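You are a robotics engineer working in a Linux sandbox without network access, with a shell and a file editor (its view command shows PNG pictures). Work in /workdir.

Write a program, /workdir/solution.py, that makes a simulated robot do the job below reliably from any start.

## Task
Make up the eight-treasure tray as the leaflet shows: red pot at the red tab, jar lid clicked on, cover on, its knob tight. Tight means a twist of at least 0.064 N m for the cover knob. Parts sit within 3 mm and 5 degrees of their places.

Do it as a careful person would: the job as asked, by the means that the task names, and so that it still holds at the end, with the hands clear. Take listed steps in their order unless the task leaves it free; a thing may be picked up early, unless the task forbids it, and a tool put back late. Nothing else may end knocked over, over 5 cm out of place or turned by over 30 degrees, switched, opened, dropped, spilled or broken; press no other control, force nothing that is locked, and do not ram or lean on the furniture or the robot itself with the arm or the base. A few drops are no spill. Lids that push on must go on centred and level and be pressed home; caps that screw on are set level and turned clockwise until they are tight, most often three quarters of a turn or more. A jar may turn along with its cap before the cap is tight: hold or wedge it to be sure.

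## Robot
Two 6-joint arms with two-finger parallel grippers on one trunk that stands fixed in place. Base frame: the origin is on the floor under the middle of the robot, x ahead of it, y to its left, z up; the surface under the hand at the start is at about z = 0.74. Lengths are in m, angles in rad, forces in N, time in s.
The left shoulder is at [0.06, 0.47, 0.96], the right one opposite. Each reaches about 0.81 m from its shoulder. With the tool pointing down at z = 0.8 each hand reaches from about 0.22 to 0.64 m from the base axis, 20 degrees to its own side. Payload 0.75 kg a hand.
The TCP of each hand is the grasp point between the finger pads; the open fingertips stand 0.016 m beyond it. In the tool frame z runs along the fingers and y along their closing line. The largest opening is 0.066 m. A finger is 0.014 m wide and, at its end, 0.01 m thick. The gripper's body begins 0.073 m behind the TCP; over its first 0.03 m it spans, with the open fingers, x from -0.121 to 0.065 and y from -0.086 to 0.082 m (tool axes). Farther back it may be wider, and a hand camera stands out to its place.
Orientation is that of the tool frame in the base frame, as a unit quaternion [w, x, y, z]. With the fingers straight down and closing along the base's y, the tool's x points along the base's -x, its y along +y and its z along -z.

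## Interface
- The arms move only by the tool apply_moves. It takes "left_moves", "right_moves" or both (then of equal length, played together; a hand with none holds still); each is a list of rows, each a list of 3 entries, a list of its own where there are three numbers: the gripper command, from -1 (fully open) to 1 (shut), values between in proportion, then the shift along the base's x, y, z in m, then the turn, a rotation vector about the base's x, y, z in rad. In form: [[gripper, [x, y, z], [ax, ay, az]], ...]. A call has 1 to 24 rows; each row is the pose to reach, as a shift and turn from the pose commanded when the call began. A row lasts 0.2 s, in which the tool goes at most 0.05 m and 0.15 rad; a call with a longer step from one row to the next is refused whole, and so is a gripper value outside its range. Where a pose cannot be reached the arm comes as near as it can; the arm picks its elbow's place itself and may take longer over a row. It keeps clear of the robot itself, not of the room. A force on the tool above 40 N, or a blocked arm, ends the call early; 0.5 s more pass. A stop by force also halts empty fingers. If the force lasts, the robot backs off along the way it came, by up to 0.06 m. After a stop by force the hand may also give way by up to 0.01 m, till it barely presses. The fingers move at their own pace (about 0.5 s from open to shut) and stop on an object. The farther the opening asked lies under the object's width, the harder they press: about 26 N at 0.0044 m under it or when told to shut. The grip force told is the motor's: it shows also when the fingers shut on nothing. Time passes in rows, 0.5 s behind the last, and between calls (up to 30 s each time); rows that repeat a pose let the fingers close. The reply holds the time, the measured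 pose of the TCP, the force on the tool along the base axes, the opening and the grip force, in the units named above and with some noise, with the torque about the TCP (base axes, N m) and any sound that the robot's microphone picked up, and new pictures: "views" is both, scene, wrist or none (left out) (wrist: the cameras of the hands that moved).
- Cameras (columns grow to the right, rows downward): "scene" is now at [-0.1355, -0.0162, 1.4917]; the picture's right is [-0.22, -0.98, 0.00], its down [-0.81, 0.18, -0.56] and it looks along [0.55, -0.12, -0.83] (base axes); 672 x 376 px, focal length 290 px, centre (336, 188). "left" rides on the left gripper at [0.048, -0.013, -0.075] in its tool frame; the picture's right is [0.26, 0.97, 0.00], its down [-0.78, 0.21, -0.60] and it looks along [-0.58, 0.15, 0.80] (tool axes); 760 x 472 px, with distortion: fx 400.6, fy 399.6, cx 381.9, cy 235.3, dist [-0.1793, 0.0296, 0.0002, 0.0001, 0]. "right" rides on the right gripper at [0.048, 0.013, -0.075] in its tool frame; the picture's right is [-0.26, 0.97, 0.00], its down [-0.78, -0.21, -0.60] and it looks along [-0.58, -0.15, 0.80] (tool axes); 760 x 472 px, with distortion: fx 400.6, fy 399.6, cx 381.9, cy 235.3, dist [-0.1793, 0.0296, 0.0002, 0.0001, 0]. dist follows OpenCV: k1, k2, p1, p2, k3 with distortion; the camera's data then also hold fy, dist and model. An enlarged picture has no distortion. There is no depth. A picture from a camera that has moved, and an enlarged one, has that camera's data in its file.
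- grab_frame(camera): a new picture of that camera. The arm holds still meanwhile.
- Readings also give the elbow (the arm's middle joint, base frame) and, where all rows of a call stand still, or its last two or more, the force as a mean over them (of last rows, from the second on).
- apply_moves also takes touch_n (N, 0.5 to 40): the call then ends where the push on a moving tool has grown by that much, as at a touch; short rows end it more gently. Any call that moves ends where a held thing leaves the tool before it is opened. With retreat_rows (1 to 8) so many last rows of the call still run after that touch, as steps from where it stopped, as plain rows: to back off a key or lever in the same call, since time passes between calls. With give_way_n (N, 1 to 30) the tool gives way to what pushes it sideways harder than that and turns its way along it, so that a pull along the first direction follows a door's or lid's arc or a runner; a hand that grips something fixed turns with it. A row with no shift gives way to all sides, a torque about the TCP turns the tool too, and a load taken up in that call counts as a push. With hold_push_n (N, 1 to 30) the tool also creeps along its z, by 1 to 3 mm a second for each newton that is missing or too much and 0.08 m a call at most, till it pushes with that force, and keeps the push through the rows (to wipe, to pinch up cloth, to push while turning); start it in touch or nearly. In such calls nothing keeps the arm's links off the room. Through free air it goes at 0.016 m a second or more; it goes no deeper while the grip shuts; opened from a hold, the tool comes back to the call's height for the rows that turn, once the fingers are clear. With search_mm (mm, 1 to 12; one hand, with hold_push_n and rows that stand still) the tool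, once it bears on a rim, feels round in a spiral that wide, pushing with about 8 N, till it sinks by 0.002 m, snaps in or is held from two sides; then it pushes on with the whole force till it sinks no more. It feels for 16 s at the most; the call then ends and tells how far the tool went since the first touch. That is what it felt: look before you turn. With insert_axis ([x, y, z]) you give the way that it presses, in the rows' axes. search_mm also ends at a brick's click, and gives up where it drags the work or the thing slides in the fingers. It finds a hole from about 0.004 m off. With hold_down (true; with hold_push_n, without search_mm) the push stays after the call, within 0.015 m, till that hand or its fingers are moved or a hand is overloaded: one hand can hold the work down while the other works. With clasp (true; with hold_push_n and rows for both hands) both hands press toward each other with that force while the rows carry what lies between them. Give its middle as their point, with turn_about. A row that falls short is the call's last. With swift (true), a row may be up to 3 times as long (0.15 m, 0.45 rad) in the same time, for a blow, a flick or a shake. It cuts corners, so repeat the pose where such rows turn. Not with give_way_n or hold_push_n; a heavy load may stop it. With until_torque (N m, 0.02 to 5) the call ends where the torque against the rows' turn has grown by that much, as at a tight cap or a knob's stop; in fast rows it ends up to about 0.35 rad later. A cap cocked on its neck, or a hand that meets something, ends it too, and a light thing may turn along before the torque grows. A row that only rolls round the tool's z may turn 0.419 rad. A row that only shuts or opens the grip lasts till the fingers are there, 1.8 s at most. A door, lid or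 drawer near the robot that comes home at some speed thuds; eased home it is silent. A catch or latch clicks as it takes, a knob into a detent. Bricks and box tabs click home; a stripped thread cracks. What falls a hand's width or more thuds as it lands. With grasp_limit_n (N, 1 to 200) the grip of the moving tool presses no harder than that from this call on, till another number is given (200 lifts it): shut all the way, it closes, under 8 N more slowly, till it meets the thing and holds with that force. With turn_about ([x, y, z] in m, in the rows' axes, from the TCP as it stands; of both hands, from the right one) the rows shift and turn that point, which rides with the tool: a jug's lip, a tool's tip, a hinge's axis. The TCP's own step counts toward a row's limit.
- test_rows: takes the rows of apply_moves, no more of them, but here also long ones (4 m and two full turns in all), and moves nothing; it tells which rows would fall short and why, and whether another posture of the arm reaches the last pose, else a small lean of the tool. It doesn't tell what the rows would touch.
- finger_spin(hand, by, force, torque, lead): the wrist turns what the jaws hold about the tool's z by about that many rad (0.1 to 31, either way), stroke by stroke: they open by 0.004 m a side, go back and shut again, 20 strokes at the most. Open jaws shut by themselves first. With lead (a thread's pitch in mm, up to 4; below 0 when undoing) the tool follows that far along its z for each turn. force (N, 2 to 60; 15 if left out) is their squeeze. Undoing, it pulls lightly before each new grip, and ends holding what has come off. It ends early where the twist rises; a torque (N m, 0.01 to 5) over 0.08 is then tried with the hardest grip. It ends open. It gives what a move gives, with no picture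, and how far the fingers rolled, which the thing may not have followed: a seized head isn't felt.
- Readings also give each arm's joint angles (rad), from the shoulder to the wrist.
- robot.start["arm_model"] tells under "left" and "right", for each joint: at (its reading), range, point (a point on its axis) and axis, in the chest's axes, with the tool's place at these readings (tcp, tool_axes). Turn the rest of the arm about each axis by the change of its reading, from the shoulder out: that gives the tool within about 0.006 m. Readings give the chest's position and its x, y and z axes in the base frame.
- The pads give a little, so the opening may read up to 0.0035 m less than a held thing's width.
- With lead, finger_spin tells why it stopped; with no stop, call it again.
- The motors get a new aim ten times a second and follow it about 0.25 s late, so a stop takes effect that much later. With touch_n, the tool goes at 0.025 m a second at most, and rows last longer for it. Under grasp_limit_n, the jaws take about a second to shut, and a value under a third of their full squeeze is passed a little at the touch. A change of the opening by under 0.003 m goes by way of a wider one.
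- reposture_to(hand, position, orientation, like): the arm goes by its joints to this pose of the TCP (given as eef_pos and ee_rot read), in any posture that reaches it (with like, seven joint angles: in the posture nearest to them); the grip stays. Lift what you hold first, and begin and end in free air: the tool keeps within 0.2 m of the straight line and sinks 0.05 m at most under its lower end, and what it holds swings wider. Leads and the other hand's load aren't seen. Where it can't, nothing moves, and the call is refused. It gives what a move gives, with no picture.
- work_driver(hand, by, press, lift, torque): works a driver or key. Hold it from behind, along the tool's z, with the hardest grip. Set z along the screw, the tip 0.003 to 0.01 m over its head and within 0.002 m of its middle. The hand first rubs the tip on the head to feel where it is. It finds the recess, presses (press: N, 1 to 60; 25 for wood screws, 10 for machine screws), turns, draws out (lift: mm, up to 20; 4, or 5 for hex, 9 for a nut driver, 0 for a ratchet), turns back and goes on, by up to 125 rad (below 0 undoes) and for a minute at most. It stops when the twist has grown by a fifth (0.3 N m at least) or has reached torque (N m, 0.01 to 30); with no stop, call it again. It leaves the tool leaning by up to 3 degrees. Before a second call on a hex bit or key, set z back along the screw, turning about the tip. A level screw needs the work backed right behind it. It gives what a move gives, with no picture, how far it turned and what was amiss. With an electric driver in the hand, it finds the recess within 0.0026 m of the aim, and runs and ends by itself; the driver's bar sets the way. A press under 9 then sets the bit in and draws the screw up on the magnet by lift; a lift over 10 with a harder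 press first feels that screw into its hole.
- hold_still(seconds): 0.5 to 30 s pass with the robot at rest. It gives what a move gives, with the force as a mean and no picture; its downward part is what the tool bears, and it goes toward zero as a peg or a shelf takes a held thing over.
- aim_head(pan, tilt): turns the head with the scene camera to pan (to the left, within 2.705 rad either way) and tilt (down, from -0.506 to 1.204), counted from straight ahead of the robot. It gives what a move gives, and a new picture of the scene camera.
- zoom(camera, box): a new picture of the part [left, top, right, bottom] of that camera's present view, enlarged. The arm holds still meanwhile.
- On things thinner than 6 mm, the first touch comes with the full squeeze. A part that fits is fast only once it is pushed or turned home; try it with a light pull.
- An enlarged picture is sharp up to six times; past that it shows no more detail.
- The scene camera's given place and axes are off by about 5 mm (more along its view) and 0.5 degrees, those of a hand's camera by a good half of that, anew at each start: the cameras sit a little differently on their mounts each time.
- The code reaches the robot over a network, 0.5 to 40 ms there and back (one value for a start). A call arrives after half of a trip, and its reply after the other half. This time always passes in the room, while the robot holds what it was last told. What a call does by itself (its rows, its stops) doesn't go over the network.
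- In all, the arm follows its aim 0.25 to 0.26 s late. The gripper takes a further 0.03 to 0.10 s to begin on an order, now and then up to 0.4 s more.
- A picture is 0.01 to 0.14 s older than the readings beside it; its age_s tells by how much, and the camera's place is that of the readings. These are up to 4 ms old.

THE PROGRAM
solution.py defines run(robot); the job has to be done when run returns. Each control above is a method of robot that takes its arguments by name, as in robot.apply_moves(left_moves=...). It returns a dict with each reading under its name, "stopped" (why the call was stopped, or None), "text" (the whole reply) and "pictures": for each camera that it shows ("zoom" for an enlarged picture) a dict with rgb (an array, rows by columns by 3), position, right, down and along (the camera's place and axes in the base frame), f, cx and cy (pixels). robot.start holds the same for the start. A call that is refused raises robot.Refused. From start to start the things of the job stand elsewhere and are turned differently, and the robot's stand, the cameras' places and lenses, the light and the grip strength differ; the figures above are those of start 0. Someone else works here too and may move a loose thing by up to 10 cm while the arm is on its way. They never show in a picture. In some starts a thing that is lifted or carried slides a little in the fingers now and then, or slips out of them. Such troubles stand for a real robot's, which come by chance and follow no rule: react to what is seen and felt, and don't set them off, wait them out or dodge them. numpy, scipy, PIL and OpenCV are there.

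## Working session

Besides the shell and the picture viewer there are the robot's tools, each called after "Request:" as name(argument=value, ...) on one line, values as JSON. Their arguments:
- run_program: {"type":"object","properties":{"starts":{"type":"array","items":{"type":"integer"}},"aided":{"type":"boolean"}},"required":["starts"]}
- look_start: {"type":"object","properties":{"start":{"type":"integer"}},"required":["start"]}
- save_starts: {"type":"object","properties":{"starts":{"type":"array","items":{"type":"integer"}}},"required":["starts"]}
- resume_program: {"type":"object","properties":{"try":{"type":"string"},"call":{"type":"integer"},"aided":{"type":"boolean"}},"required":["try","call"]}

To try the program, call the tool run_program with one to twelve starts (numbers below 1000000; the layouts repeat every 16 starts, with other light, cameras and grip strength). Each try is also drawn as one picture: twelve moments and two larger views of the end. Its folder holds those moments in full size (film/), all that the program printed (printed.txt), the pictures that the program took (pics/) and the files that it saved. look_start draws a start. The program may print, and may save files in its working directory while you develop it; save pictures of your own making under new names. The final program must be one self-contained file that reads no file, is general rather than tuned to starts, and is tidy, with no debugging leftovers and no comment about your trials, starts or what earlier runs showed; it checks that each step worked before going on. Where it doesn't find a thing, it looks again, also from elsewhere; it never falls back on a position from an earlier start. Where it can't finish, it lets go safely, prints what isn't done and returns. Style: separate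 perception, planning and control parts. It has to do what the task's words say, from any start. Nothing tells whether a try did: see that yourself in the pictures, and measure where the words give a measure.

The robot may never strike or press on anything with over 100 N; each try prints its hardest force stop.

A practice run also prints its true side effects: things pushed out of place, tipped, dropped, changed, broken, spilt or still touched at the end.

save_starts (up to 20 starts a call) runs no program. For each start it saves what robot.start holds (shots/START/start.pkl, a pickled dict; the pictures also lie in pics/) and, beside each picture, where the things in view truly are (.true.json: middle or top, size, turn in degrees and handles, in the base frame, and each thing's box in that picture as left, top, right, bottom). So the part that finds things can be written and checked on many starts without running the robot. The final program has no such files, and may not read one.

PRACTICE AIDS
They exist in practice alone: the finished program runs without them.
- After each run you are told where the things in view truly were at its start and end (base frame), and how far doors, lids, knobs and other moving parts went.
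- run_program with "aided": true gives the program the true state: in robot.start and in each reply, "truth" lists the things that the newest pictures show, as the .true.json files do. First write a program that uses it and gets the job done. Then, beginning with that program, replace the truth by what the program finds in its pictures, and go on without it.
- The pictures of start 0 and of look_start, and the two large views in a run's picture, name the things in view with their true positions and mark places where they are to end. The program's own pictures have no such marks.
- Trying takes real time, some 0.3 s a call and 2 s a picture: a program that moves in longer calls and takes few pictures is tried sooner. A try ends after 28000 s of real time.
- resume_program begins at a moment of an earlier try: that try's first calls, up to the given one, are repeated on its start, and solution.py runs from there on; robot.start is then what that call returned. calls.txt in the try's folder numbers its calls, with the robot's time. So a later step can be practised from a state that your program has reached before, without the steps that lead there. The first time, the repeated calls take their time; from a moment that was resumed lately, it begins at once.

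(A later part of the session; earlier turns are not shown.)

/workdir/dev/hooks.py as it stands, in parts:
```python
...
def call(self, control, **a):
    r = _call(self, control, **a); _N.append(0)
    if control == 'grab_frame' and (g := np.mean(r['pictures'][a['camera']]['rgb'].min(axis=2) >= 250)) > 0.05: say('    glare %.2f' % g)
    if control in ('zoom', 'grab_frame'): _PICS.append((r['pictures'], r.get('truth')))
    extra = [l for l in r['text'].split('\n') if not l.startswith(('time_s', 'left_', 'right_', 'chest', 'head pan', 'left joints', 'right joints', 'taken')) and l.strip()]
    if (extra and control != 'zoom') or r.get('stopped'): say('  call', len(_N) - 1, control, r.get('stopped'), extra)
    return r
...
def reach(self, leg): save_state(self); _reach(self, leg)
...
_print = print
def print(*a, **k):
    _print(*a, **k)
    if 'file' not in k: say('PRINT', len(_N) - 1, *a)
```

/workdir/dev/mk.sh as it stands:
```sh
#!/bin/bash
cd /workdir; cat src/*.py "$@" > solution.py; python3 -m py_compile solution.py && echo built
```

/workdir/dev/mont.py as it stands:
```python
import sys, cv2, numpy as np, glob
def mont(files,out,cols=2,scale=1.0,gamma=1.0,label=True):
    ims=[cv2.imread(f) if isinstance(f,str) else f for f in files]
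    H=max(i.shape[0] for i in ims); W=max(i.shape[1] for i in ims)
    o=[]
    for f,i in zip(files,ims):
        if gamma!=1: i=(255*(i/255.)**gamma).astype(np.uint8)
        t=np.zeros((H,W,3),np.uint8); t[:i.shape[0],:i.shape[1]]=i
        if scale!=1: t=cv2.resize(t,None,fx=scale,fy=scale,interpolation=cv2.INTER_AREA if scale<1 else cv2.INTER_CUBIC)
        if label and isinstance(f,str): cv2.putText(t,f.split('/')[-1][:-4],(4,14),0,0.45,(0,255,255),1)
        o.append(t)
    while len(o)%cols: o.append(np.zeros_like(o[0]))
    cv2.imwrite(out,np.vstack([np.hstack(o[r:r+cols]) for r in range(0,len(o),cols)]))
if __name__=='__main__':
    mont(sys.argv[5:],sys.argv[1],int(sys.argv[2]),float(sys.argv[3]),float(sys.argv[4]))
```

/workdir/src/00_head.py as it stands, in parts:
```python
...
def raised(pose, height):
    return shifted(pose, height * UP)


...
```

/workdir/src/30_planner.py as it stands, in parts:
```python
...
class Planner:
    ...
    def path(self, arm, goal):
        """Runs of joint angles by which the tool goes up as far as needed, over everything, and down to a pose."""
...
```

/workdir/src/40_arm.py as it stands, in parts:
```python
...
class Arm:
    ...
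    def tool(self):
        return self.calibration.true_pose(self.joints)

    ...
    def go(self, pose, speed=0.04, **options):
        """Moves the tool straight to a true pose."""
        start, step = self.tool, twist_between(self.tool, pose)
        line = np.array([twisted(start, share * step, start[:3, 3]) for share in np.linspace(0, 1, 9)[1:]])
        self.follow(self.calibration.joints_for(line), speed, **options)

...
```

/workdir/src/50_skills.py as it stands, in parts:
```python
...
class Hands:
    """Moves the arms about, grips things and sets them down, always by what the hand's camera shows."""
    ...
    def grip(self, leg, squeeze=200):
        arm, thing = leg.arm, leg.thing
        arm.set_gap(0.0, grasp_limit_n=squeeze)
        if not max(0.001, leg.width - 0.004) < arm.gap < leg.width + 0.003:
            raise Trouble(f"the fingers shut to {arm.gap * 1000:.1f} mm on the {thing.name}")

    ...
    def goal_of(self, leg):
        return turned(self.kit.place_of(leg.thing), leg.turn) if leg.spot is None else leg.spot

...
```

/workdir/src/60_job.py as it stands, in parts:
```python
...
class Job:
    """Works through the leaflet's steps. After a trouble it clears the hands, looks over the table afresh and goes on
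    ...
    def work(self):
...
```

```bash
cd /workdir; P=runs/032_start208/pics; python3 dev/mont.py tmp/a.png 3 0.55 1 $P/060_right.png $P/070_right.png $P/073_right.png $P/077_right.png $P/083_right.png $P/088_right.png $P/091_right.png $P/101_right.png $P/105_right.png; cat $P/101_right.json | head -c 600; ls -la runs/032_start208/solution.py; diff runs/032_start208/solution.py solution.py && echo same
```

```text
{"position": [0.4325, -0.1104, 0.9283], "right": [-0.4742, 0.8799, 0.0277], "down": [0.6309, 0.3177, 0.7079], "along": [0.6141, 0.3531, -0.7058], "f": 400.6, "cx": 381.9, "cy": 235.3, "fy": 399.6, "dist": [-0.1793, 0.0296, 0.0002, 0.0001, 0], "model": "radial", "age_s": 0.042}-rw-r--r-- 1 agent agent 125835 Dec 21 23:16 runs/032_start208/solution.py
same
```

View /workdir/tmp/a.png

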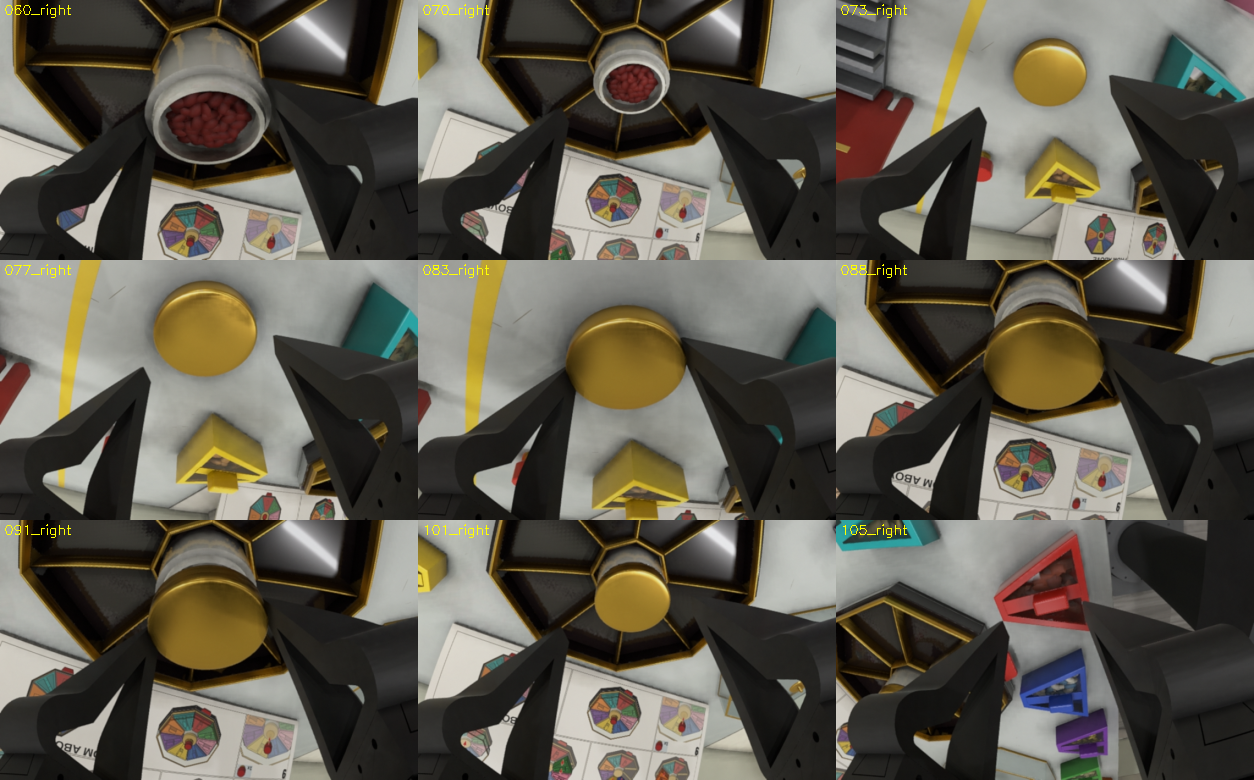

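```bash
cd /workdir; cat > solution.py <<'EOF'
def run(robot):
    def tell(tag, r):
        print(tag, [l for l in r['text'].split('\n') if l.startswith('heard')], r['right_finger_gap'], r['right_eef_pos'], r['right_contact_force'],
              [(t['name'], t['centre'], t['tilt']) for t in r.get('truth') or [] if t['name'] in ('seed jar', 'jar lid')])
    tell('start', robot.start)
    z = [0, 0, 0]
    tell('open', robot.apply_moves(right_moves=[[-1, z, z]] * 2, views='scene'))
    tell('shut', robot.apply_moves(right_moves=[[1, z, z]] * 3, views='wrist'))
    tell('lift', robot.apply_moves(right_moves=[[1, [0, 0, 0.003 * k], z] for k in range(1, 8)], views='wrist'))
EOF
```

```text
(no output)
```

Request:
resume_program(try="032_start208", call=81, aided=true)

```text
start 208: the program ran to its end; ended at 109 s after 3 calls; force stops 0; side effects: seed lid is still touched; picture: runs/033_start208/film.png
truly, at the start (base frame, m): lacquer tray middle [0.505, -0.025, 0.755], turned -90.0 degrees; red snack pot middle [0.316, -0.135, 0.765], turned -88.0 degrees; teal snack pot middle [0.432, -0.239, 0.765], turned -85.0 degrees; orange snack pot middle [0.304, 0.333, 0.765], turned 84.0 degrees; purple snack pot middle [0.312, 0.098, 0.765], turned -92.0 degrees; yellow snack pot middle [0.578, -0.262, 0.765], turned 5.0 degrees; blue snack pot middle [0.33, -0.017, 0.765], turned -94.0 degrees; pink snack pot middle [0.315, -0.263, 0.765], turned -80.0 degrees; green snack pot middle [0.328, 0.225, 0.765], turned -88.0 degrees; seed jar middle [0.342, -0.38, 0.763], turned -100.0 degrees; tray cover middle [0.506, 0.247, 0.767], turned -91.0 degrees; jar lid middle [0.476, -0.346, 0.746], turned 91.0 degrees; cover knob middle [0.61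, -0.359, 0.753], turned 167.0 degrees; side board middle [0.47, -0.57, 0.795], turned -90.0 degrees; sign board middle [0.554, -0.57, 0.813], turned -90.0 degrees; side board middle [0.512, -0.57, 0.795], turned -90.0 degrees
truly, at the end (base frame, m): lacquer tray middle [0.492, -0.06, 0.755], turned -90.0 degrees; red snack pot middle [0.316, -0.135, 0.765], turned -88.0 degrees; teal snack pot middle [0.432, -0.239, 0.765], turned -85.0 degrees; orange snack pot middle [0.304, 0.333, 0.765], turned 84.0 degrees; purple snack pot middle [0.312, 0.098, 0.765], turned -92.0 degrees; yellow snack pot middle [0.578, -0.262, 0.765], turned 5.0 degrees; blue snack pot middle [0.33, -0.017, 0.765], turned -94.0 degrees; pink snack pot middle [0.315, -0.263, 0.765], turned -80.0 degrees; green snack pot middle [0.328, 0.225, 0.765], turned -88.0 degrees; seed jar middle [0.5, -0.061, 0.77], turned -177.0 degrees; tray cover middle [0.506, 0.247, 0.767], turned -91.0 degrees; jar lid middle [0.499, -0.061, 0.797], turned 90.0 degrees; cover knob middle [0.61, -0.359, 0.753], turned 167.0 degrees; leaflet middle [0.748, -0.005, 0.873], turned -90.0 degrees; express label middle [0.437, 0.58, 0.815], turned -90.0 degrees; gift box right inner wall middle [0.314, 0.636, 0.741], turned to 0.0 degrees (shut 90.0, open 0.0)
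truly, parts that move: gift box right inner wall turns from 90 (shut) to 0 (open) degrees: 0 at the start, 0 to 0 on the way, 0 at the end; gift box right wall top turns from 90 (shut) to 0 (open) degrees: 0 at the start, 0 to 0 on the way, 0 at the end
start [] 0.0557 [0.5026, -0.0614, 0.8033] [-5.3, -4.8, 1.4] [('seed jar', [0.501, -0.059, 0.769], 0), ('jar lid', [0.502, -0.059, 0.793], 0)]
open [] 0.0661 [0.5026, -0.0619, 0.8046] [2.3, 1.4, 0.3] [('seed jar', [0.501, -0.06, 0.769], 0), ('jar lid', [0.501, -0.06, 0.793], 0)]
shut [] 0.0559 [0.5022, -0.0623, 0.8047] [1.5, 0.3, 0.4] [('seed jar', [0.5, -0.06, 0.769], 0), ('jar lid', [0.501, -0.06, 0.793], 0)]
lift [] 0.0559 [0.5009, -0.0632, 0.8088] [-1.2, -1.2, -0.8] [('seed jar', [0.5, -0.061, 0.77], 1), ('jar lid', [0.499, -0.061, 0.797], 1)]
```

```bash
cd /workdir; cat > dev/xp.py <<'EOF'


# ---- pull test of the lid ----
class Stop(Exception): pass
def tell(tag, job):
    job.link.call('grab_frame', camera='scene')
    _print(tag, job.link.sounds, [(t['name'], t['centre'], t['tilt']) for t in job.link.readings.get('truth') or [] if t['name'] in ('seed jar', 'jar lid')])
_bring = Job.bring
def bring(self, thing):
    if thing in self.kit.pots: raise Stop
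    _bring(self, thing); tell('after ' + thing.name, self)
    if thing is self.kit.lid and thing.placed: self.lidleg = self.hands.lastleg
Job.bring = bring
_mit = Hands.move_into_tray
def mit(self, leg): self.lastleg = leg; _mit(self, leg)
Hands.move_into_tray = mit
def run(robot):
    job = Job(robot)
    try: job.work()
    except Stop: pass
    tell('before pull', job)
    leg, H = job.lidleg, job.hands; arm = leg.arm
    lid = job.kit.lid; lid.pose = H.goal_of(leg)
    H.reach(leg); H.grip(leg); tell('gripped', job); t0 = arm.tool
    for h in (0.002, 0.004, 0.007, 0.011):
        arm.go(raised(t0, h), 0.02); tell('lift %.1f' % ((arm.tool[2, 3] - t0[2, 3]) * 1e3), job)
EOF
dev/mk.sh dev/hooks.py dev/xp.py
```

```text
built
```

Request:
run_program(starts=[208,215,217,222], aided=true)

```text
start 208: the program ran to its end; ended at 192 s after 153 calls; force stops 0; side effects: seed lid is still touched; picture: runs/034_start208/film.png
truly, at the start (base frame, m): lacquer tray middle [0.505, -0.025, 0.755], turned -90.0 degrees; red snack pot middle [0.316, -0.135, 0.765], turned -88.0 degrees; teal snack pot middle [0.432, -0.239, 0.765], turned -85.0 degrees; orange snack pot middle [0.304, 0.333, 0.765], turned 84.0 degrees; purple snack pot middle [0.312, 0.098, 0.765], turned -92.0 degrees; yellow snack pot middle [0.578, -0.262, 0.765], turned 5.0 degrees; blue snack pot middle [0.33, -0.017, 0.765], turned -94.0 degrees; pink snack pot middle [0.315, -0.263, 0.765], turned -80.0 degrees; green snack pot middle [0.328, 0.225, 0.765], turned -88.0 degrees; seed jar middle [0.342, -0.38, 0.763], turned -100.0 degrees; tray cover middle [0.506, 0.247, 0.767], turned -91.0 degrees; jar lid middle [0.476, -0.346, 0.746], turned 91.0 degrees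; cover knob middle [0.61, -0.359, 0.753], turned 167.0 degrees; side board middle [0.47, -0.57, 0.795], turned -90.0 degrees; sign board middle [0.554, -0.57, 0.813], turned -90.0 degrees; side board middle [0.512, -0.57, 0.795], turned -90.0 degrees
truly, at the end (base frame, m): lacquer tray middle [0.5, -0.087, 0.755], turned -90.0 degrees; red snack pot middle [0.316, -0.135, 0.765], turned -88.0 degrees; teal snack pot middle [0.432, -0.239, 0.765], turned -85.0 degrees; orange snack pot middle [0.304, 0.333, 0.765], turned 84.0 degrees; purple snack pot middle [0.312, 0.098, 0.765], turned -92.0 degrees; yellow snack pot middle [0.578, -0.262, 0.765], turned 5.0 degrees; blue snack pot middle [0.33, -0.017, 0.765], turned -94.0 degrees; pink snack pot middle [0.315, -0.263, 0.765], turned -80.0 degrees; green snack pot middle [0.328, 0.225, 0.765], turned -88.0 degrees; seed jar middle [0.508, -0.087, 0.779], turned -125.0 degrees; tray cover middle [0.506, 0.247, 0.767], turned -91.0 degrees; jar lid middle [0.508, -0.087, 0.802], turned 78.0 degrees; cover knob middle [0.61, -0.359, 0.753], turned 167.0 degrees; leaflet middle [0.748, -0.005, 0.873], turned -90.0 degrees; express label middle [0.437, 0.58, 0.815], turned -90.0 degrees; gift box right inner wall middle [0.314, 0.636, 0.741], turned to 0.0 degrees (shut 90.0, open 0.0)
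truly, parts that move: gift box right inner wall turns from 90 (shut) to 0 (open) degrees: 0 at the start, 0 to 0 on the way, 0 at the end; gift box right wall top turns from 90 (shut) to 0 (open) degrees: 0 at the start, 0 to 0 on the way, 0 at the end
Planning anew: the tray has been moved.
Planning anew: the tray has been moved.
after seed jar [] [('seed jar', [0.511, -0.086, 0.769], 0), ('jar lid', [0.476, -0.346, 0.746], 0)]
after jar lid [] [('seed jar', [0.51, -0.086, 0.769], 0), ('jar lid', [0.51, -0.086, 0.793], 0)]
before pull ['snap'] [('seed jar', [0.509, -0.087, 0.769], 0), ('jar lid', [0.509, -0.087, 0.792], 0)]
gripped ['snap'] [('seed jar', [0.509, -0.087, 0.769], 0), ('jar lid', [0.509, -0.087, 0.792], 0)]
lift 0.2 ['snap'] [('seed jar', [0.509, -0.087, 0.77], 0), ('jar lid', [0.509, -0.087, 0.792], 0)]
lift 1.4 ['snap'] [('seed jar', [0.509, -0.087, 0.771], 0), ('jar lid', [0.509, -0.087, 0.794], 0)]
lift 5.7 ['snap'] [('seed jar', [0.509, -0.087, 0.775], 0), ('jar lid', [0.509, -0.087, 0.798], 0)]
lift 9.2 ['snap'] [('seed jar', [0.508, -0.087, 0.779], 0), ('jar lid', [0.508, -0.087, 0.802], 0)]

start 215: the program ran to its end; ended at 251 s after 180 calls; force stops 0; side effects: seed lid is still touched; picture: runs/034_start215/film.png
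truly, at the start (base frame, m): lacquer tray middle [0.555, 0.025, 0.755], turned -90.0 degrees; red snack pot middle [0.365, -0.081, 0.765], turned -89.0 degrees; teal snack pot middle [0.495, -0.159, 0.765], turned -4.0 degrees; orange snack pot middle [0.335, 0.416, 0.765], turned 81.0 degrees; purple snack pot middle [0.38, 0.146, 0.765], turned -92.0 degrees; yellow snack pot middle [0.621, -0.191, 0.765], turned 127.0 degrees; blue snack pot middle [0.361, 0.034, 0.765], turned -91.0 degrees; pink snack pot middle [0.388, -0.191, 0.765], turned -91.0 degrees; green snack pot middle [0.365, 0.266, 0.765], turned -84.0 degrees; seed jar middle [0.405, -0.285, 0.763], turned -15.0 degrees; tray cover middle [0.555, 0.283, 0.767], turned -90.0 degrees; jar lid middle [0.525, -0.3, 0.746], turned -173.0 degrees; cover knob middle [0.666, -0.411, 0.753], turned -140.0 degrees; cone shelf middle [0.381, -0.52, 0.757], turned -90.0 degrees; label rail middle [0.478, -0.52, 0.771], turned -90.0 degrees; side board middle [0.52, -0.52, 0.795], turned -90.0 degrees
truly, at the end (base frame, m): lacquer tray middle [0.526, 0.059, 0.755], turned -90.0 degrees; red snack pot middle [0.365, -0.081, 0.765], turned -89.0 degrees; teal snack pot middle [0.495, -0.159, 0.765], turned -4.0 degrees; orange snack pot middle [0.335, 0.416, 0.765], turned 81.0 degrees; purple snack pot middle [0.38, 0.146, 0.765], turned -92.0 degrees; yellow snack pot middle [0.621, -0.191, 0.765], turned 127.0 degrees; blue snack pot middle [0.361, 0.034, 0.765], turned -91.0 degrees; pink snack pot middle [0.388, -0.191, 0.765], turned -91.0 degrees; green snack pot middle [0.365, 0.266, 0.765], turned -84.0 degrees; seed jar middle [0.533, 0.059, 0.777], turned -116.0 degrees; tray cover middle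 [0.534, 0.321, 0.767], turned -90.0 degrees; jar lid middle [0.533, 0.059, 0.799], turned -85.0 degrees; cover knob middle [0.666, -0.411, 0.753], turned -140.0 degrees; leaflet middle [0.795, 0.06, 0.873], turned -89.0 degrees; express label middle [0.487, 0.63, 0.815], turned -90.0 degrees; gift box right inner wall middle [0.364, 0.686, 0.741], turned to 0.0 degrees (shut 90.0, open 0.0)
truly, parts that move: gift box right inner wall turns from 90 (shut) to 0 (open) degrees: 0 at the start, 0 to 0 on the way, 0 at the end; gift box right wall top turns from 90 (shut) to 0 (open) degrees: 0 at the start, 0 to 0 on the way, 0 at the end
after seed jar [] [('seed jar', [0.536, 0.06, 0.769], 0), ('jar lid', [0.525, -0.3, 0.746], 0)]
after jar lid [] [('seed jar', [0.535, 0.06, 0.769], 0), ('jar lid', [0.535, 0.06, 0.793], 0)]
before pull ['snap'] [('seed jar', [0.535, 0.06, 0.769], 0), ('jar lid', [0.535, 0.06, 0.792], 0)]
gripped ['snap'] [('seed jar', [0.535, 0.06, 0.77], 0), ('jar lid', [0.534, 0.06, 0.793], 0)]
lift 0.1 ['snap'] [('seed jar', [0.534, 0.06, 0.77], 0), ('jar lid', [0.534, 0.06, 0.793], 0)]
lift 1.2 ['snap'] [('seed jar', [0.534, 0.06, 0.771], 0), ('jar lid', [0.534, 0.06, 0.794], 0)]
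lift 4.0 ['snap'] [('seed jar', [0.534, 0.059, 0.774], 0), ('jar lid', [0.534, 0.059, 0.797], 0)]
lift 6.7 ['snap'] [('seed jar', [0.533, 0.059, 0.777], 0), ('jar lid', [0.533, 0.059, 0.799], 0)]

start 217: the program ran to its end; ended at 188 s after 134 calls; force stops 0; side effects: seed lid is still touched; picture: runs/034_start217/film.png
truly, at the start (base frame, m): lacquer tray middle [0.555, 0.025, 0.755], turned -90.0 degrees; red snack pot middle [0.376, -0.078, 0.765], turned -90.0 degrees; teal snack pot middle [0.489, -0.181, 0.765], turned -78.0 degrees; orange snack pot middle [0.332, 0.38, 0.765], turned 66.0 degrees; purple snack pot middle [0.369, 0.15, 0.765], turned -81.0 degrees; yellow snack pot middle [0.614, -0.163, 0.765], turned 66.0 degrees; blue snack pot middle [0.349, 0.031, 0.765], turned 96.0 degrees; pink snack pot middle [0.38, -0.179, 0.765], turned -89.0 degrees; green snack pot middle [0.37, 0.265, 0.765], turned -95.0 degrees; seed jar middle [0.355, -0.282, 0.763], turned -93.0 degrees; tray cover middle [0.556, 0.299, 0.767], turned -91.0 degrees; jar lid middle [0.598, -0.318, 0.746], turned -102.0 degrees; cover knob middle [0.718, -0.311, 0.753], turned -165.0 degrees
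truly, at the end (base frame, m): lacquer tray middle [0.522, 0.055, 0.755], turned -90.0 degrees; red snack pot middle [0.376, -0.078, 0.765], turned -90.0 degrees; teal snack pot middle [0.489, -0.181, 0.765], turned -78.0 degrees; orange snack pot middle [0.332, 0.38, 0.765], turned 66.0 degrees; purple snack pot middle [0.369, 0.15, 0.765], turned -81.0 degrees; yellow snack pot middle [0.614, -0.163, 0.765], turned 66.0 degrees; blue snack pot middle [0.349, 0.031, 0.765], turned 96.0 degrees; pink snack pot middle [0.38, -0.179, 0.765], turned -89.0 degrees; green snack pot middle [0.37, 0.265, 0.765], turned -95.0 degrees; seed jar middle [0.532, 0.056, 0.78], turned 158.0 degrees; tray cover middle [0.556, 0.299, 0.767], turned -91.0 degrees; jar lid middle [0.532, 0.055, 0.802], turned 36.0 degrees; cover knob middle [0.718, -0.311, 0.753], turned -165.0 degrees; leaflet middle [0.798, 0.045, 0.873], turned -90.0 degrees; express label middle [0.487, 0.63, 0.815], turned -90.0 degrees; gift box right inner wall middle [0.364, 0.686, 0.741], turned to 0.0 degrees (shut 90.0, open 0.0)
truly, parts that move: gift box right inner wall turns from 90 (shut) to 0 (open) degrees: 0 at the start, 0 to 0 on the way, 0 at the end; gift box right wall top turns from 90 (shut) to 0 (open) degrees: 0 at the start, 0 to 0 on the way, 0 at the end
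after seed jar [] [('seed jar', [0.531, 0.055, 0.769], 0)]
after jar lid [] [('seed jar', [0.532, 0.056, 0.769], 0), ('jar lid', [0.532, 0.055, 0.793], 0)]
before pull ['snap'] [('seed jar', [0.532, 0.056, 0.769], 0), ('jar lid', [0.532, 0.056, 0.792], 0)]
gripped ['snap'] [('seed jar', [0.532, 0.056, 0.77], 0), ('jar lid', [0.532, 0.056, 0.792], 0)]
lift 0.2 ['snap'] [('seed jar', [0.531, 0.056, 0.77], 0), ('jar lid', [0.531, 0.055, 0.792], 0)]
lift 0.1 ['snap'] [('seed jar', [0.531, 0.056, 0.77], 0), ('jar lid', [0.531, 0.056, 0.792], 0)]
lift 0.8 ['snap'] [('seed jar', [0.53, 0.055, 0.771], 0), ('jar lid', [0.53, 0.055, 0.793], 0)]
lift 9.9 ['snap'] [('seed jar', [0.532, 0.056, 0.78], 1), ('jar lid', [0.532, 0.055, 0.802], 1)]

start 222: the program ran to its end; ended at 122 s after 108 calls; force stops 0; side effects: seed lid is still touched; picture: runs/034_start222/film.png
truly, at the start (base frame, m): lacquer tray middle [0.505, -0.125, 0.755], turned -90.0 degrees; red snack pot middle [0.314, -0.234, 0.765], turned -87.0 degrees; teal snack pot middle [0.432, -0.343, 0.765], turned -93.0 degrees; orange snack pot middle [0.345, 0.284, 0.765], turned 179.0 degrees; purple snack pot middle [0.314, -0.012, 0.765], turned -91.0 degrees; yellow snack pot middle [0.579, -0.32, 0.765], turned -174.0 degrees; blue snack pot middle [0.325, -0.119, 0.765], turned -97.0 degrees; pink snack pot middle [0.327, -0.35, 0.765], turned -87.0 degrees; green snack pot middle [0.313, 0.141, 0.765], turned -91.0 degrees; seed jar middle [0.356, -0.461, 0.763], turned -92.0 degrees; tray cover middle [0.521, 0.15, 0.767], turned -90.0 degrees; jar lid middle [0.504, -0.462, 0.746], turned 162.0 degrees; cover knob middle [0.658, -0.475, 0.753], turned -163.0 degrees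; cone shelf middle [0.331, -0.67, 0.757], turned -90.0 degrees; side board middle [0.47, -0.67, 0.795], turned -90.0 degrees; label rail middle [0.428, -0.67, 0.771], turned -90.0 degrees
truly, at the end (base frame, m): lacquer tray middle [0.502, -0.127, 0.755], turned -90.0 degrees; red snack pot middle [0.314, -0.234, 0.765], turned -87.0 degrees; teal snack pot middle [0.432, -0.343, 0.765], turned -93.0 degrees; orange snack pot middle [0.345, 0.284, 0.765], turned 179.0 degrees; purple snack pot middle [0.314, -0.012, 0.765], turned -91.0 degrees; yellow snack pot middle [0.579, -0.32, 0.765], turned -174.0 degrees; blue snack pot middle [0.325, -0.119, 0.765], turned -97.0 degrees; pink snack pot middle [0.327, -0.35, 0.765], turned -87.0 degrees; green snack pot middle [0.313, 0.141, 0.765], turned -91.0 degrees; seed jar middle [0.512, -0.126, 0.782], turned -94.0 degrees; tray cover middle [0.521, 0.15, 0.767], turned -90.0 degrees; jar lid middle [0.512, -0.126, 0.805], turned 144.0 degrees; leaflet middle [0.748, -0.105, 0.873], turned -90.0 degrees; express label middle [0.437, 0.48, 0.815], turned -90.0 degrees; gift box right wall top middle [0.314, 0.575, 0.741], turned to 0.0 degrees (shut 90.0, open 0.0); gift box right inner wall middle [0.314, 0.536, 0.741], turned to 0.0 degrees (shut 90.0, open 0.0)
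truly, parts that move: gift box right wall top turns from 90 (shut) to 0 (open) degrees: 0 at the start, 0 to 0 on the way, 0 at the end; gift box right inner wall turns from 90 (shut) to 0 (open) degrees: 0 at the start, 0 to 0 on the way, 0 at the end
Could not put the seed jar in its place: the seed jar is not where it should be.
after seed jar [] [('seed jar', [0.511, -0.126, 0.769], 0), ('jar lid', [0.504, -0.462, 0.746], 0)]
after jar lid ['snap'] [('seed jar', [0.511, -0.126, 0.769], 0), ('jar lid', [0.511, -0.126, 0.793], 0)]
before pull ['snap'] [('seed jar', [0.511, -0.126, 0.769], 0), ('jar lid', [0.511, -0.126, 0.793], 0)]
gripped ['snap'] [('seed jar', [0.511, -0.127, 0.77], 0), ('jar lid', [0.511, -0.127, 0.793], 0)]
lift 1.8 ['snap'] [('seed jar', [0.512, -0.126, 0.771], 0), ('jar lid', [0.512, -0.126, 0.795], 0)]
lift 3.0 ['snap'] [('seed jar', [0.511, -0.127, 0.772], 0), ('jar lid', [0.511, -0.127, 0.796], 0)]
lift 4.0 ['snap'] [('seed jar', [0.51, -0.127, 0.773], 1), ('jar lid', [0.51, -0.127, 0.797], 1)]
lift 12.2 ['snap'] [('seed jar', [0.512, -0.126, 0.782], 1), ('jar lid', [0.512, -0.126, 0.805], 1)]
```

```bash
cd /workdir; grep -v "^    settle\|^   *[a-z ]* est" runs/034_start208/dev.txt | cut -c1-170 | head -40; grep -B6 -A3 snap runs/034_start222/dev.txt | cut -c1-170; cat > solution.py <<'EOF'
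def run(robot):
    def tell(tag, r):
        print(tag, [l for l in r['text'].split('\n') if l.startswith('heard')], r['right_finger_gap'], r['right_eef_pos'], r['right_contact_force'],
              [(t['name'], t['centre'], t['tilt']) for t in r.get('truth') or [] if t['name'] in ('seed jar', 'jar lid')])
    tell('start', robot.start)
    z = [0, 0, 0]
    tell('shut', robot.apply_moves(right_moves=[[1, z, z]] * 3, views='wrist'))
    for _ in range(2):
        tell('lift', robot.apply_moves(right_moves=[[1, [0, 0, 0.003 * k], z] for k in range(1, 7)], views='wrist'))
EOF
```

```text
  find 4 ['seed jar 0.73 [ 352.8 -399.9    0. ] [ 0.   0.  -0.8]'] 3.6s
[11] survey 4.8s
  look001 t=15 left corr [ 13.6 -12.4   0.5] [-0.6  0.9  1.1] sd [0.5 0.5 0.3] tra:229/279 ora:212/214 pur:34/34 blu:20/23 gre:153/196 cov:548/585  1.1s
  look002 t=24 right corr [ 10.8 -10.1  -0.1] [ 1.8 -0.7  1.9] sd [0.6 0.6 0.4] tra:191/245 red:14/16 tea:189/220 yel:188/193 blu:44/44 pin:70/73 jar:112/153 kno:82/85  0
[16] take 
[16] reach tray right lean -0 [514.8 -75.1   0. ] [ -0.    0.  179.5]
  look003 t=30 right corr [-1.   1.3 -0.3] [-0.1  0.2 -0. ] sd [1.  0.9 0.3] tra:152/160 tea:90/103 yel:44/52 lid:29/29  0.2s
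  glance ['tray'] 0.4s
PRINT 19 Planning anew: the tray has been moved.
[19] take 
[19] reach seed jar right lean 10 
  look004 t=39 right corr [ 2.6 -1.8  0.6] [ 0.2 -0.4 -0.2] sd [0.7 0.5 0.3] red:201/202 tea:100/102 pur:93/110 yel:132/135 blu:149/162 pin:204/209 gre:25/34 cov:116/148 
  glance [] 0.4s
  look005 t=39 right corr [-0.8 -0.2 -0.1] [-0.  -0.2 -0. ] sd [0.7 0.6 0.3] red:198/202 tea:102/102 pur:85/109 yel:134/136 blu:151/162 pin:204/209 gre:23/32 cov:114/149 
  look006 t=48 right corr [-0.1  0.   0.2] [ 0.   0.1 -0.1] sd [0.7 0.6 0.3] red:200/201 pur:42/59 blu:102/120 pin:199/208 cov:26/26 jar:116/153 lid:36/39 AMISS ['tray'] 
  glance [] 0.4s
  look007 t=48 right corr [-0.1  0.5 -0.5] [-0.1 -0.1  0.2] sd [0.8 0.6 0.3] red:199/201 pur:33/47 blu:103/121 pin:200/207 cov:24/24 jar:108/152 lid:35/39 AMISS ['tray'] 
  look008 t=58 right corr [0.2 0.2 0.2] [-0.  -0.1 -0.2] sd [0.7 0.6 0.3] red:102/113 tea:35/37 yel:15/16 pin:202/216 jar:103/124 lid:33/33 AMISS ['tray'] 0.8s
    take done gap 54.8 F [0.7, -0.1, 2.2] 
  look009 t=66 right corr [-1.1  1.6 -0.6] [0.2 0.  0.1] sd [2.7 1.1 3. ] tea:151/151 yel:208/213 cov:150/160 jar:86/171 AMISS ['tray'] 1.7s
  glance ['tray'] 0.7s
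PRINT 38 Planning anew: the tray has been moved.
[38] get_clear 
  look010 t=74 right corr [ 1.8 -2.8  1.2] [-0.5 -0.2  0. ] sd [0.6 0.5 0.2] tra:153/177 pur:146/146 gre:30/30 cov:426/472 jar:66/125  1.3s
  glance [] 0.5s
[55] let_go 
  look011 t=92 right corr [0.4 0.2 0.3] [ 0.1  0.1 -0. ] sd [0.5 0.5 0.2] tra:153/153 pur:141/141 blu:15/15 cov:573/635 jar:127/152  0.4s
    let_go done gap 66.1 F [3.3, 7.9, -1.2] rel [ 0.5 -0.1 -0. ] [-0.   0.   5.1]
[64] survey 2.2s
[64] take 
[64] reach seed jar right lean 15 
  look012 t=110 right corr [-0.  -0.3  0.1] [-0.   0.1  0. ] sd [0.5 0.5 0.2] tra:145/153 pur:132/133 blu:21/22 cov:676/774 jar:127/152  0.5s
  glance [] 0.6s
  look013 t=113 right corr [-0.4 -0.3  0.3] [-0. -0. -0.] sd [0.5 0.5 0.2] tra:102/117 pur:113/119 cov:563/649 jar:116/150  0.4s
  look014 t=118 right corr [-0.  -0.1 -0.1] [-0.  -0.   0.1] sd [0.6 0.6 0.2] tra:40/58 pur:48/50 cov:440/541 jar:82/123  1.0s
    take done gap 55.1 F [-2.1, -2.6, 4.2] 
  look015 t=125 right corr [-0.1  0.2 -1. ] [ 0.1 -0.1 -0. ] sd [0.5 0.5 0.1] tra:550/592 tea:176/176 yel:223/226 blu:49/56 cov:531/635 jar:125/193  1.8s
[79] lower_in 
  look016 t=128 right corr [ 0.1  0.2 -0.2] [ 0.1  0.  -0. ] sd [0.4 0.4 0.1] tra:518/564 tea:176/176 yel:217/226 blu:33/40 cov:536/638 jar:125/192  1.7s
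    lower_in done gap 55.1 F [-1.9, -3.5, -0.1] h 0.1
[75] lower_in 
  look016 t=97 right corr [-0.   0.  -0.1] [ 0.1  0.  -0. ] sd [0.5 0.5 0.1] tra:513/582 tea:68/68 yel:245/246 cov:471/511 lid:54/55  0.7s
    settle 1.1 -> [ 0.4  0.2  0.1  1.7 -2.5 -0.3] in 2
    lower_in done gap 55.1 F [-2.5, -2.1, 4.4] h 0.4
      jar lid est [ 514.7 -138.1   57.9] [ -0.3  -0.1 -15.3] true ([0.51, -0.126, 0.793], 144.0, 0, [0.787, 0.799])
[82] let_go 
  call 83 apply_moves None ['heard: snap']
  look017 t=107 right corr [-0.4 -0.8  0.6] [-0.1  0.   0.1] sd [0.5 0.5 0.2] tra:592/691 tea:68/68 pur:19/25 yel:289/290 cov:536/574 lid:80/89  0.8s
    let_go done gap 65.8 F [4.7, 4.3, -0.5] rel [-0.1 -0.1 -0. ] [ 0. -0. -0.]
      jar lid est [ 514.8 -137.4   46. ] [  0.    0.  -15.1] true ([0.511, -0.126, 0.793], 144.0, 0, [0.787, 0.799])
```

Request:
resume_program(try="032_start208", call=82, aided=true)

```text
start 208: the program ran to its end; ended at 111 s after 3 calls; force stops 0; side effects: seed lid is still touched; picture: runs/035_start208/film.png
truly, at the start (base frame, m): lacquer tray middle [0.505, -0.025, 0.755], turned -90.0 degrees; red snack pot middle [0.316, -0.135, 0.765], turned -88.0 degrees; teal snack pot middle [0.432, -0.239, 0.765], turned -85.0 degrees; orange snack pot middle [0.304, 0.333, 0.765], turned 84.0 degrees; purple snack pot middle [0.312, 0.098, 0.765], turned -92.0 degrees; yellow snack pot middle [0.578, -0.262, 0.765], turned 5.0 degrees; blue snack pot middle [0.33, -0.017, 0.765], turned -94.0 degrees; pink snack pot middle [0.315, -0.263, 0.765], turned -80.0 degrees; green snack pot middle [0.328, 0.225, 0.765], turned -88.0 degrees; seed jar middle [0.342, -0.38, 0.763], turned -100.0 degrees; tray cover middle [0.506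, 0.247, 0.767], turned -91.0 degrees; jar lid middle [0.476, -0.346, 0.746], turned 91.0 degrees; cover knob middle [0.61, -0.359, 0.753], turned 167.0 degrees; side board middle [0.47, -0.57, 0.795], turned -90.0 degrees; sign board middle [0.554, -0.57, 0.813], turned -90.0 degrees; side board middle [0.512, -0.57, 0.795], turned -90.0 degrees
truly, at the end (base frame, m): lacquer tray middle [0.492, -0.06, 0.755], turned -90.0 degrees; red snack pot middle [0.316, -0.135, 0.765], turned -88.0 degrees; teal snack pot middle [0.432, -0.239, 0.765], turned -85.0 degrees; orange snack pot middle [0.304, 0.333, 0.765], turned 84.0 degrees; purple snack pot middle [0.312, 0.098, 0.765], turned -92.0 degrees; yellow snack pot middle [0.578, -0.262, 0.765], turned 5.0 degrees; blue snack pot middle [0.33, -0.017, 0.765], turned -94.0 degrees; pink snack pot middle [0.315, -0.263, 0.765], turned -80.0 degrees; green snack pot middle [0.328, 0.225, 0.765], turned -88.0 degrees; seed jar middle [0.5, -0.06, 0.769], turned -177.0 degrees; tray cover middle [0.506, 0.247, 0.767], turned -91.0 degrees; jar lid middle [0.498, -0.062, 0.806], turned 90.0 degrees; cover knob middle [0.61, -0.359, 0.753], turned 167.0 degrees; leaflet middle [0.748, -0.005, 0.873], turned -90.0 degrees; express label middle [0.437, 0.58, 0.815], turned -90.0 degrees; gift box right inner wall middle [0.314, 0.636, 0.741], turned to 0.0 degrees (shut 90.0, open 0.0)
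truly, parts that move: gift box right inner wall turns from 90 (shut) to 0 (open) degrees: 0 at the start, 0 to 0 on the way, 0 at the end
start [] 0.066 [0.5025, -0.0618, 0.8049] [1.8, 1.3, -0.5] [('seed jar', [0.501, -0.06, 0.769], 0), ('jar lid', [0.501, -0.06, 0.793], 0)]
shut [] 0.0555 [0.5021, -0.0622, 0.805] [1.8, 0.9, -0.5] [('seed jar', [0.5, -0.06, 0.769], 0), ('jar lid', [0.501, -0.06, 0.793], 0)]
lift [] 0.0555 [0.5013, -0.0632, 0.8078] [-1.1, -0.2, -0.2] [('seed jar', [0.5, -0.061, 0.77], 0), ('jar lid', [0.5, -0.061, 0.796], 1)]
lift [] 0.0555 [0.4998, -0.0642, 0.8176] [0.9, 0.2, -2.8] [('seed jar', [0.5, -0.06, 0.769], 0), ('jar lid', [0.498, -0.062, 0.806], 2)]
```

```bash
cd /workdir; for f in runs/0[23]*/dev.txt; do grep -A1 "heard: snap" $f | head -2 | tail -1 | cut -c1-40 | awk '{print $1,$2}'; done | sort | uniq -c; cat > solution.py <<'EOF'
import numpy as np, cv2
def run(robot):
    r = robot.start
    print(r['time_s'], [l for l in r['text'].split('\n') if l.startswith('heard')], r['right_eef_pos'], [(k, p['position'], p['along']) for k, p in r['pictures'].items()],
          [(t['name'], t['centre'], t['tilt']) for t in r.get('truth') or [] if t['name'] in ('seed jar', 'jar lid')])
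EOF
python3 - <<'EOF'
import json,glob,numpy as np,sys
sys.path.insert(0,'dev'); from mont import mont
import cv2
# pictures in which the fingertips are nearly shut: the middle bottom of the picture is dark
for s in (212,215,217,219,222):
    out=[]
    for f in sorted(glob.glob(f'runs/032_start{s}/pics/*_[lr]*.png'))[:75]:
        im=cv2.imread(f); g=im.mean(axis=2); hsv=cv2.cvtColor(im,cv2.COLOR_BGR2HSV)
        gold=((abs(hsv[...,0].astype(int)-21)<5)&(hsv[...,1]>120)&(hsv[...,2]>90))[60:260,280:480].mean()
        if gold>0.3: out.append((f.split('/')[-1][:3],round(gold,2),round((g[330:,330:430]<70).mean(),2)))
    print(s,[(a,float(b),float(c)) for a,b,c in out])
EOF
```

```text
      1 [91] take
      1 [95] take
      1 call 165
      1 look014 t=107
      1 look017 t=107
      1 look019 t=158
      1 look023 t=166
      1 look027 t=209
      1 look033 t=259
     22 push 14.0
     22 push 18.0
      2 push 22.0
      1 push 6.0
212 [('190', 0.31, 0.02), ('193', 0.49, 0.0), ('199', 0.82, 0.04), ('204', 0.78, 0.74), ('220', 0.35, 0.76), ('229', 0.45, 0.33), ('237', 0.63, 0.14), ('242', 0.69, 0.0), ('245', 0.7, 0.0), ('255', 0.3, 0.0), ('258', 0.48, 0.16), ('259', 0.48, 0.16)]
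215 [('136', 0.37, 0.64), ('142', 0.45, 0.78), ('148', 0.53, 0.0), ('152', 0.46, 0.0), ('174', 0.45, 0.12)]
217 [('089', 0.33, 0.1), ('094', 0.47, 0.15), ('100', 0.55, 0.0), ('103', 0.51, 0.0), ('118', 0.52, 0.26), ('314', 0.33, 0.03), ('320', 0.39, 0.03), ('324', 0.37, 0.17)]
219 [('053', 0.4, 0.33), ('059', 0.4, 0.15), ('063', 0.67, 0.16), ('070', 0.68, 0.28), ('075', 0.64, 0.04), ('078', 0.68, 0.1), ('087', 0.4, 0.0), ('092', 0.42, 0.29), ('301', 0.31, 0.17), ('304', 0.33, 0.22), ('310', 0.37, 0.28), ('324', 0.32, 0.0), ('327', 0.44, 0.0), ('332', 0.31, 0.26), ('353', 0.33, 0.49)]
222 [('048', 0.35, 0.03), ('052', 0.61, 0.04), ('058', 0.81, 0.0), ('063', 0.8, 0.02), ('066', 0.81, 0.02), ('079', 0.39, 0.03), ('082', 0.48, 0.17), ('284', 0.31, 0.32)]
```

Request:
resume_program(try="032_start208", call=85, aided=true)

```text
start 208: the program ran to its end; ended at 109 s after 0 calls; force stops 0; side effects: none; picture: runs/036_start208/film.png
truly, at the start (base frame, m): lacquer tray middle [0.505, -0.025, 0.755], turned -90.0 degrees; red snack pot middle [0.316, -0.135, 0.765], turned -88.0 degrees; teal snack pot middle [0.432, -0.239, 0.765], turned -85.0 degrees; orange snack pot middle [0.304, 0.333, 0.765], turned 84.0 degrees; purple snack pot middle [0.312, 0.098, 0.765], turned -92.0 degrees; yellow snack pot middle [0.578, -0.262, 0.765], turned 5.0 degrees; blue snack pot middle [0.33, -0.017, 0.765], turned -94.0 degrees; pink snack pot middle [0.315, -0.263, 0.765], turned -80.0 degrees; green snack pot middle [0.328, 0.225, 0.765], turned -88.0 degrees; seed jar middle [0.342, -0.38, 0.763], turned -100.0 degrees; tray cover middle [0.506, 0.247, 0.767], turned -91.0 degrees; jar lid middle [0.476, -0.346, 0.746], turned 91.0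 degrees; cover knob middle [0.61, -0.359, 0.753], turned 167.0 degrees; side board middle [0.47, -0.57, 0.795], turned -90.0 degrees; sign board middle [0.554, -0.57, 0.813], turned -90.0 degrees; side board middle [0.512, -0.57, 0.795], turned -90.0 degrees
truly, at the end (base frame, m): lacquer tray middle [0.492, -0.06, 0.755], turned -90.0 degrees; red snack pot middle [0.316, -0.135, 0.765], turned -88.0 degrees; teal snack pot middle [0.432, -0.239, 0.765], turned -85.0 degrees; orange snack pot middle [0.304, 0.333, 0.765], turned 84.0 degrees; purple snack pot middle [0.312, 0.098, 0.765], turned -92.0 degrees; yellow snack pot middle [0.578, -0.262, 0.765], turned 5.0 degrees; blue snack pot middle [0.33, -0.017, 0.765], turned -94.0 degrees; pink snack pot middle [0.315, -0.263, 0.765], turned -80.0 degrees; green snack pot middle [0.328, 0.225, 0.765], turned -88.0 degrees; seed jar middle [0.501, -0.06, 0.769], turned -177.0 degrees; tray cover middle [0.506, 0.247, 0.767], turned -91.0 degrees; jar lid middle [0.501, -0.06, 0.793], turned 90.0 degrees; cover knob middle [0.61, -0.359, 0.753], turned 167.0 degrees; express label middle [0.437, 0.58, 0.815], turned -90.0 degrees; leaflet middle [0.748, -0.005, 0.873], turned -90.0 degrees; gift box right inner wall middle [0.314, 0.636, 0.741], turned to 0.0 degrees (shut 90.0, open 0.0)
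truly, parts that move: gift box right inner wall turns from 90 (shut) to 0 (open) degrees: 0 at the start, 0 to 0 on the way, 0 at the end
108.8 [] [0.4846, -0.0802, 0.8633] [('right', array([ 0.4327, -0.1099,  0.9284]), array([ 0.615 ,  0.3535, -0.7049]))] [('seed jar', [0.501, -0.06, 0.769], 0), ('jar lid', [0.501, -0.06, 0.793], 0)]
```

```bash
cd /workdir; grep -A1 "glance \['tray" runs/034_start208/dev.txt | cut -c1-200; grep -B8 -A6 "PRINT" runs/034_start222/dev.txt | grep -v settle | cut -c1-200; sed -n 935,975p runs/032_start212/calls.txt | awk '{printf "%s:%s:%s ", $1,$2,substr($4,1,1)}'; echo; sed -n 628,760p runs/032_start212/calls.txt | awk '{printf "%s:%s ", $1,substr($4,1,1)}'; ls runs/032_start212/pics/*.png | xargs -n1 basename | sort -n | tail -150 | tr '\n' ' '
```

```text
  glance ['tray'] 0.4s
      tray est [524.8 -78.9   0. ] [  0.    0.  179.6] true ([0.502, -0.078, 0.755], -90.0, 0, [0.74, 0.771])
--
  glance ['tray'] 0.7s
      tray est [ 522.6 -100.1    0. ] [  0.    0.  179.9] true ([0.501, -0.087, 0.755], -90.0, 0, [0.74, 0.771])
  look002 t=23 right corr [  2.9 -11.9  -0.3] [0.7 1.3 1.4] sd [0.5 0.6 0.4] tra:224/270 red:37/37 tea:136/141 yel:200/200 blu:36/37 pin:145/149 cov:12/12 jar:118/154 kno:84/87  0.8s
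[14] take 
[14] reach seed jar right lean -0 
  look003 t=29 right corr [ 2.9 -2.   0.1] [-0.4 -0.1  0.2] sd [0.8 0.9 0.4] yel:119/122 pin:93/99 jar:119/152 lid:48/48 kno:88/88  0.4s
  glance [] 0.2s
  look004 t=31 right corr [ 0.3 -0.1  0.2] [-0.1  0.   0. ] sd [0.7 0.7 0.7] yel:127/128 pin:62/67 lid:29/48 kno:51/54 AMISS ['seed jar'] 0.4s
  glance [] 0.2s
  look005 t=31 right corr [ 0.3 -0.1  0.4] [-0.   0.1  0. ] sd [0.9 1.  1. ] yel:127/128 pin:60/67 lid:29/48 kno:52/54 AMISS ['seed jar'] 1.6s
PRINT 21 Could not put the seed jar in its place: the seed jar is not where it should be.
[21] get_clear 
  find 4 ['seed jar 0.87 [ 431.  -476.4    0. ] [ 0.   0.  -0.2]'] 0.1s
[29] survey 2.6s
      seed jar est [ 430.9 -476.2   -0. ] [ 0.  -0.  -0.7] true ([0.428, -0.464, 0.763], -90.0, 0, [0.74, 0.787])
[29] take 
[29] reach seed jar right lean -0 
935:1293.4:a 936:1293.4:g 937:1293.5:z 938:1296.4:a 939:1301.3:a 940:1302.4:a 941:1305.8:a 942:1305.8:g 943:1305.8:z 944:1307.6:a 945:1308.5:a 946:1310.5:a 947:1315.6:a 948:1316.7:a 949:1320.1:a 950:1320.1:g 951:1320.2:z 952:1321.9:a 953:1322.9:a 954:1324.0:a 955:1325.3:a 956:1326.1:r 957:1331.0:a 958:1331.1:z 959:1331.1:z 960:1331.2:z 961:1331.2:z 962:1337.8:a 963:1337.8:g 964:1337.8:g 965:1338.4:z 966:1340.6:a 967:1340.6:g 968:1340.7:z 969:1342.9:a 970:1343.8:a 971:1345.4:a 972:1346.3:a 973:1348.2:a 974:1351.3:a 975:1352.5:a 
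628:a 629:a 630:a 631:a 632:a 633:a 634:g 635:a 636:a 637:a 638:a 639:a 640:r 641:a 642:z 643:z 644:z 645:z 646:a 647:g 648:z 649:z 650:a 651:g 652:z 653:a 654:a 655:a 656:a 657:a 658:g 659:a 660:a 661:a 662:a 663:g 664:z 665:a 666:a 667:a 668:a 669:a 670:a 671:a 672:a 673:a 674:a 675:a 676:a 677:a 678:a 679:g 680:a 681:a 682:g 683:z 684:a 685:g 686:a 687:a 688:a 689:a 690:a 691:g 692:a 693:a 694:a 695:g 696:z 697:a 698:a 699:a 700:a 701:a 702:a 703:a 704:a 705:a 706:a 707:a 708:a 709:a 710:g 711:a 712:a 713:a 714:g 715:z 716:z 717:a 718:g 719:a 720:a 721:a 722:a 723:a 724:a 725:a 726:a 727:g 728:a 729:a 730:a 731:g 732:z 733:a 734:g 735:z 736:a 737:a 738:a 739:a 740:a 741:a 742:a 743:a 744:a 745:a 746:a 747:a 748:a 749:a 750:a 751:a 752:a 753:a 754:a 755:a 756:a 757:a 758:a 759:a 760:a 623_zoom.png 625_left.png 626_zoom.png 635_left.png 636_zoom.png 638_left.png 639_zoom.png 641_left.png 645_left.png 650_left.png 651_zoom.png 653_left.png 654_zoom.png 665_left.png 666_left.png 667_zoom.png 671_right.png 672_zoom.png 674_right.png 683_right.png 691_zoom.png 692_zoom.png 693_zoom.png 694_zoom.png 697_right.png 698_zoom.png 699_zoom.png 701_right.png 702_zoom.png 708_right.png 713_right.png 714_zoom.png 729_right.png 733_right.png 734_zoom.png 736_right.png 742_right.png 746_right.png 747_zoom.png 761_right.png 765_left.png 766_zoom.png 767_zoom.png 770_left.png 779_left.png 783_left.png 784_zoom.png 786_left.png 787_zoom.png 822_left.png 823_zoom.png 825_left.png 826_zoom.png 828_left.png 829_zoom.png 836_left.png 837_zoom.png 843_left.png 844_zoom.png 851_left.png 852_zoom.png 858_left.png 859_zoom.png 864_left.png 865_zoom.png 870_left.png 871_left.png 872_zoom.png 878_left.png 879_zoom.png 886_left.png 887_zoom.png 893_left.png 894_zoom.png 899_left.png 900_zoom.png 905_left.png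 906_zoom.png 913_left.png 914_zoom.png 920_left.png 921_zoom.png 926_left.png 927_zoom.png 934_left.png 935_left.png 936_zoom.png 941_left.png 942_zoom.png 948_left.png 949_zoom.png 955_left.png 956_left.png 957_left.png 958_zoom.png 963_left.png 964_zoom.png 969_left.png 970_zoom.png 975_left.png 976_zoom.png 982_left.png 983_zoom.png 988_left.png 989_zoom.png 994_left.png 995_zoom.png 1000_left.png 1001_zoom.png 1008_left.png 1009_zoom.png 1017_zoom.png 1018_zoom.png 1019_zoom.png 1020_zoom.png 1022_left.png 1023_left.png 1024_zoom.png 1026_left.png 1027_zoom.png 1036_left.png 1037_zoom.png 1042_left.png 1043_zoom.png 1049_left.png 1050_zoom.png 1056_left.png 1057_zoom.png 1063_left.png 1064_zoom.png 1069_left.png 1070_zoom.png 1076_left.png 1077_zoom.png 1082_left.png 1083_left.png 1084_left.png 1085_left.png 1086_zoom.png 1092_left.png 1093_left.png 1094_zoom.png 1115_left.png 1116_zoom.png 1127_left.png 1128_zoom.png 1139_left.png 1140_zoom.png 1144_left.png 1145_zoom.png 
```

```bash
cd /workdir; P=runs/032_start212/pics; python3 dev/mont.py tmp/a.png 3 0.55 1 $P/828_left.png $P/994_left.png $P/1000_left.png $P/1008_left.png $P/1009_zoom.png $P/1036_left.png $P/683_right.png $P/692_zoom.png $P/708_right.png
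```

```text
(no output)
```

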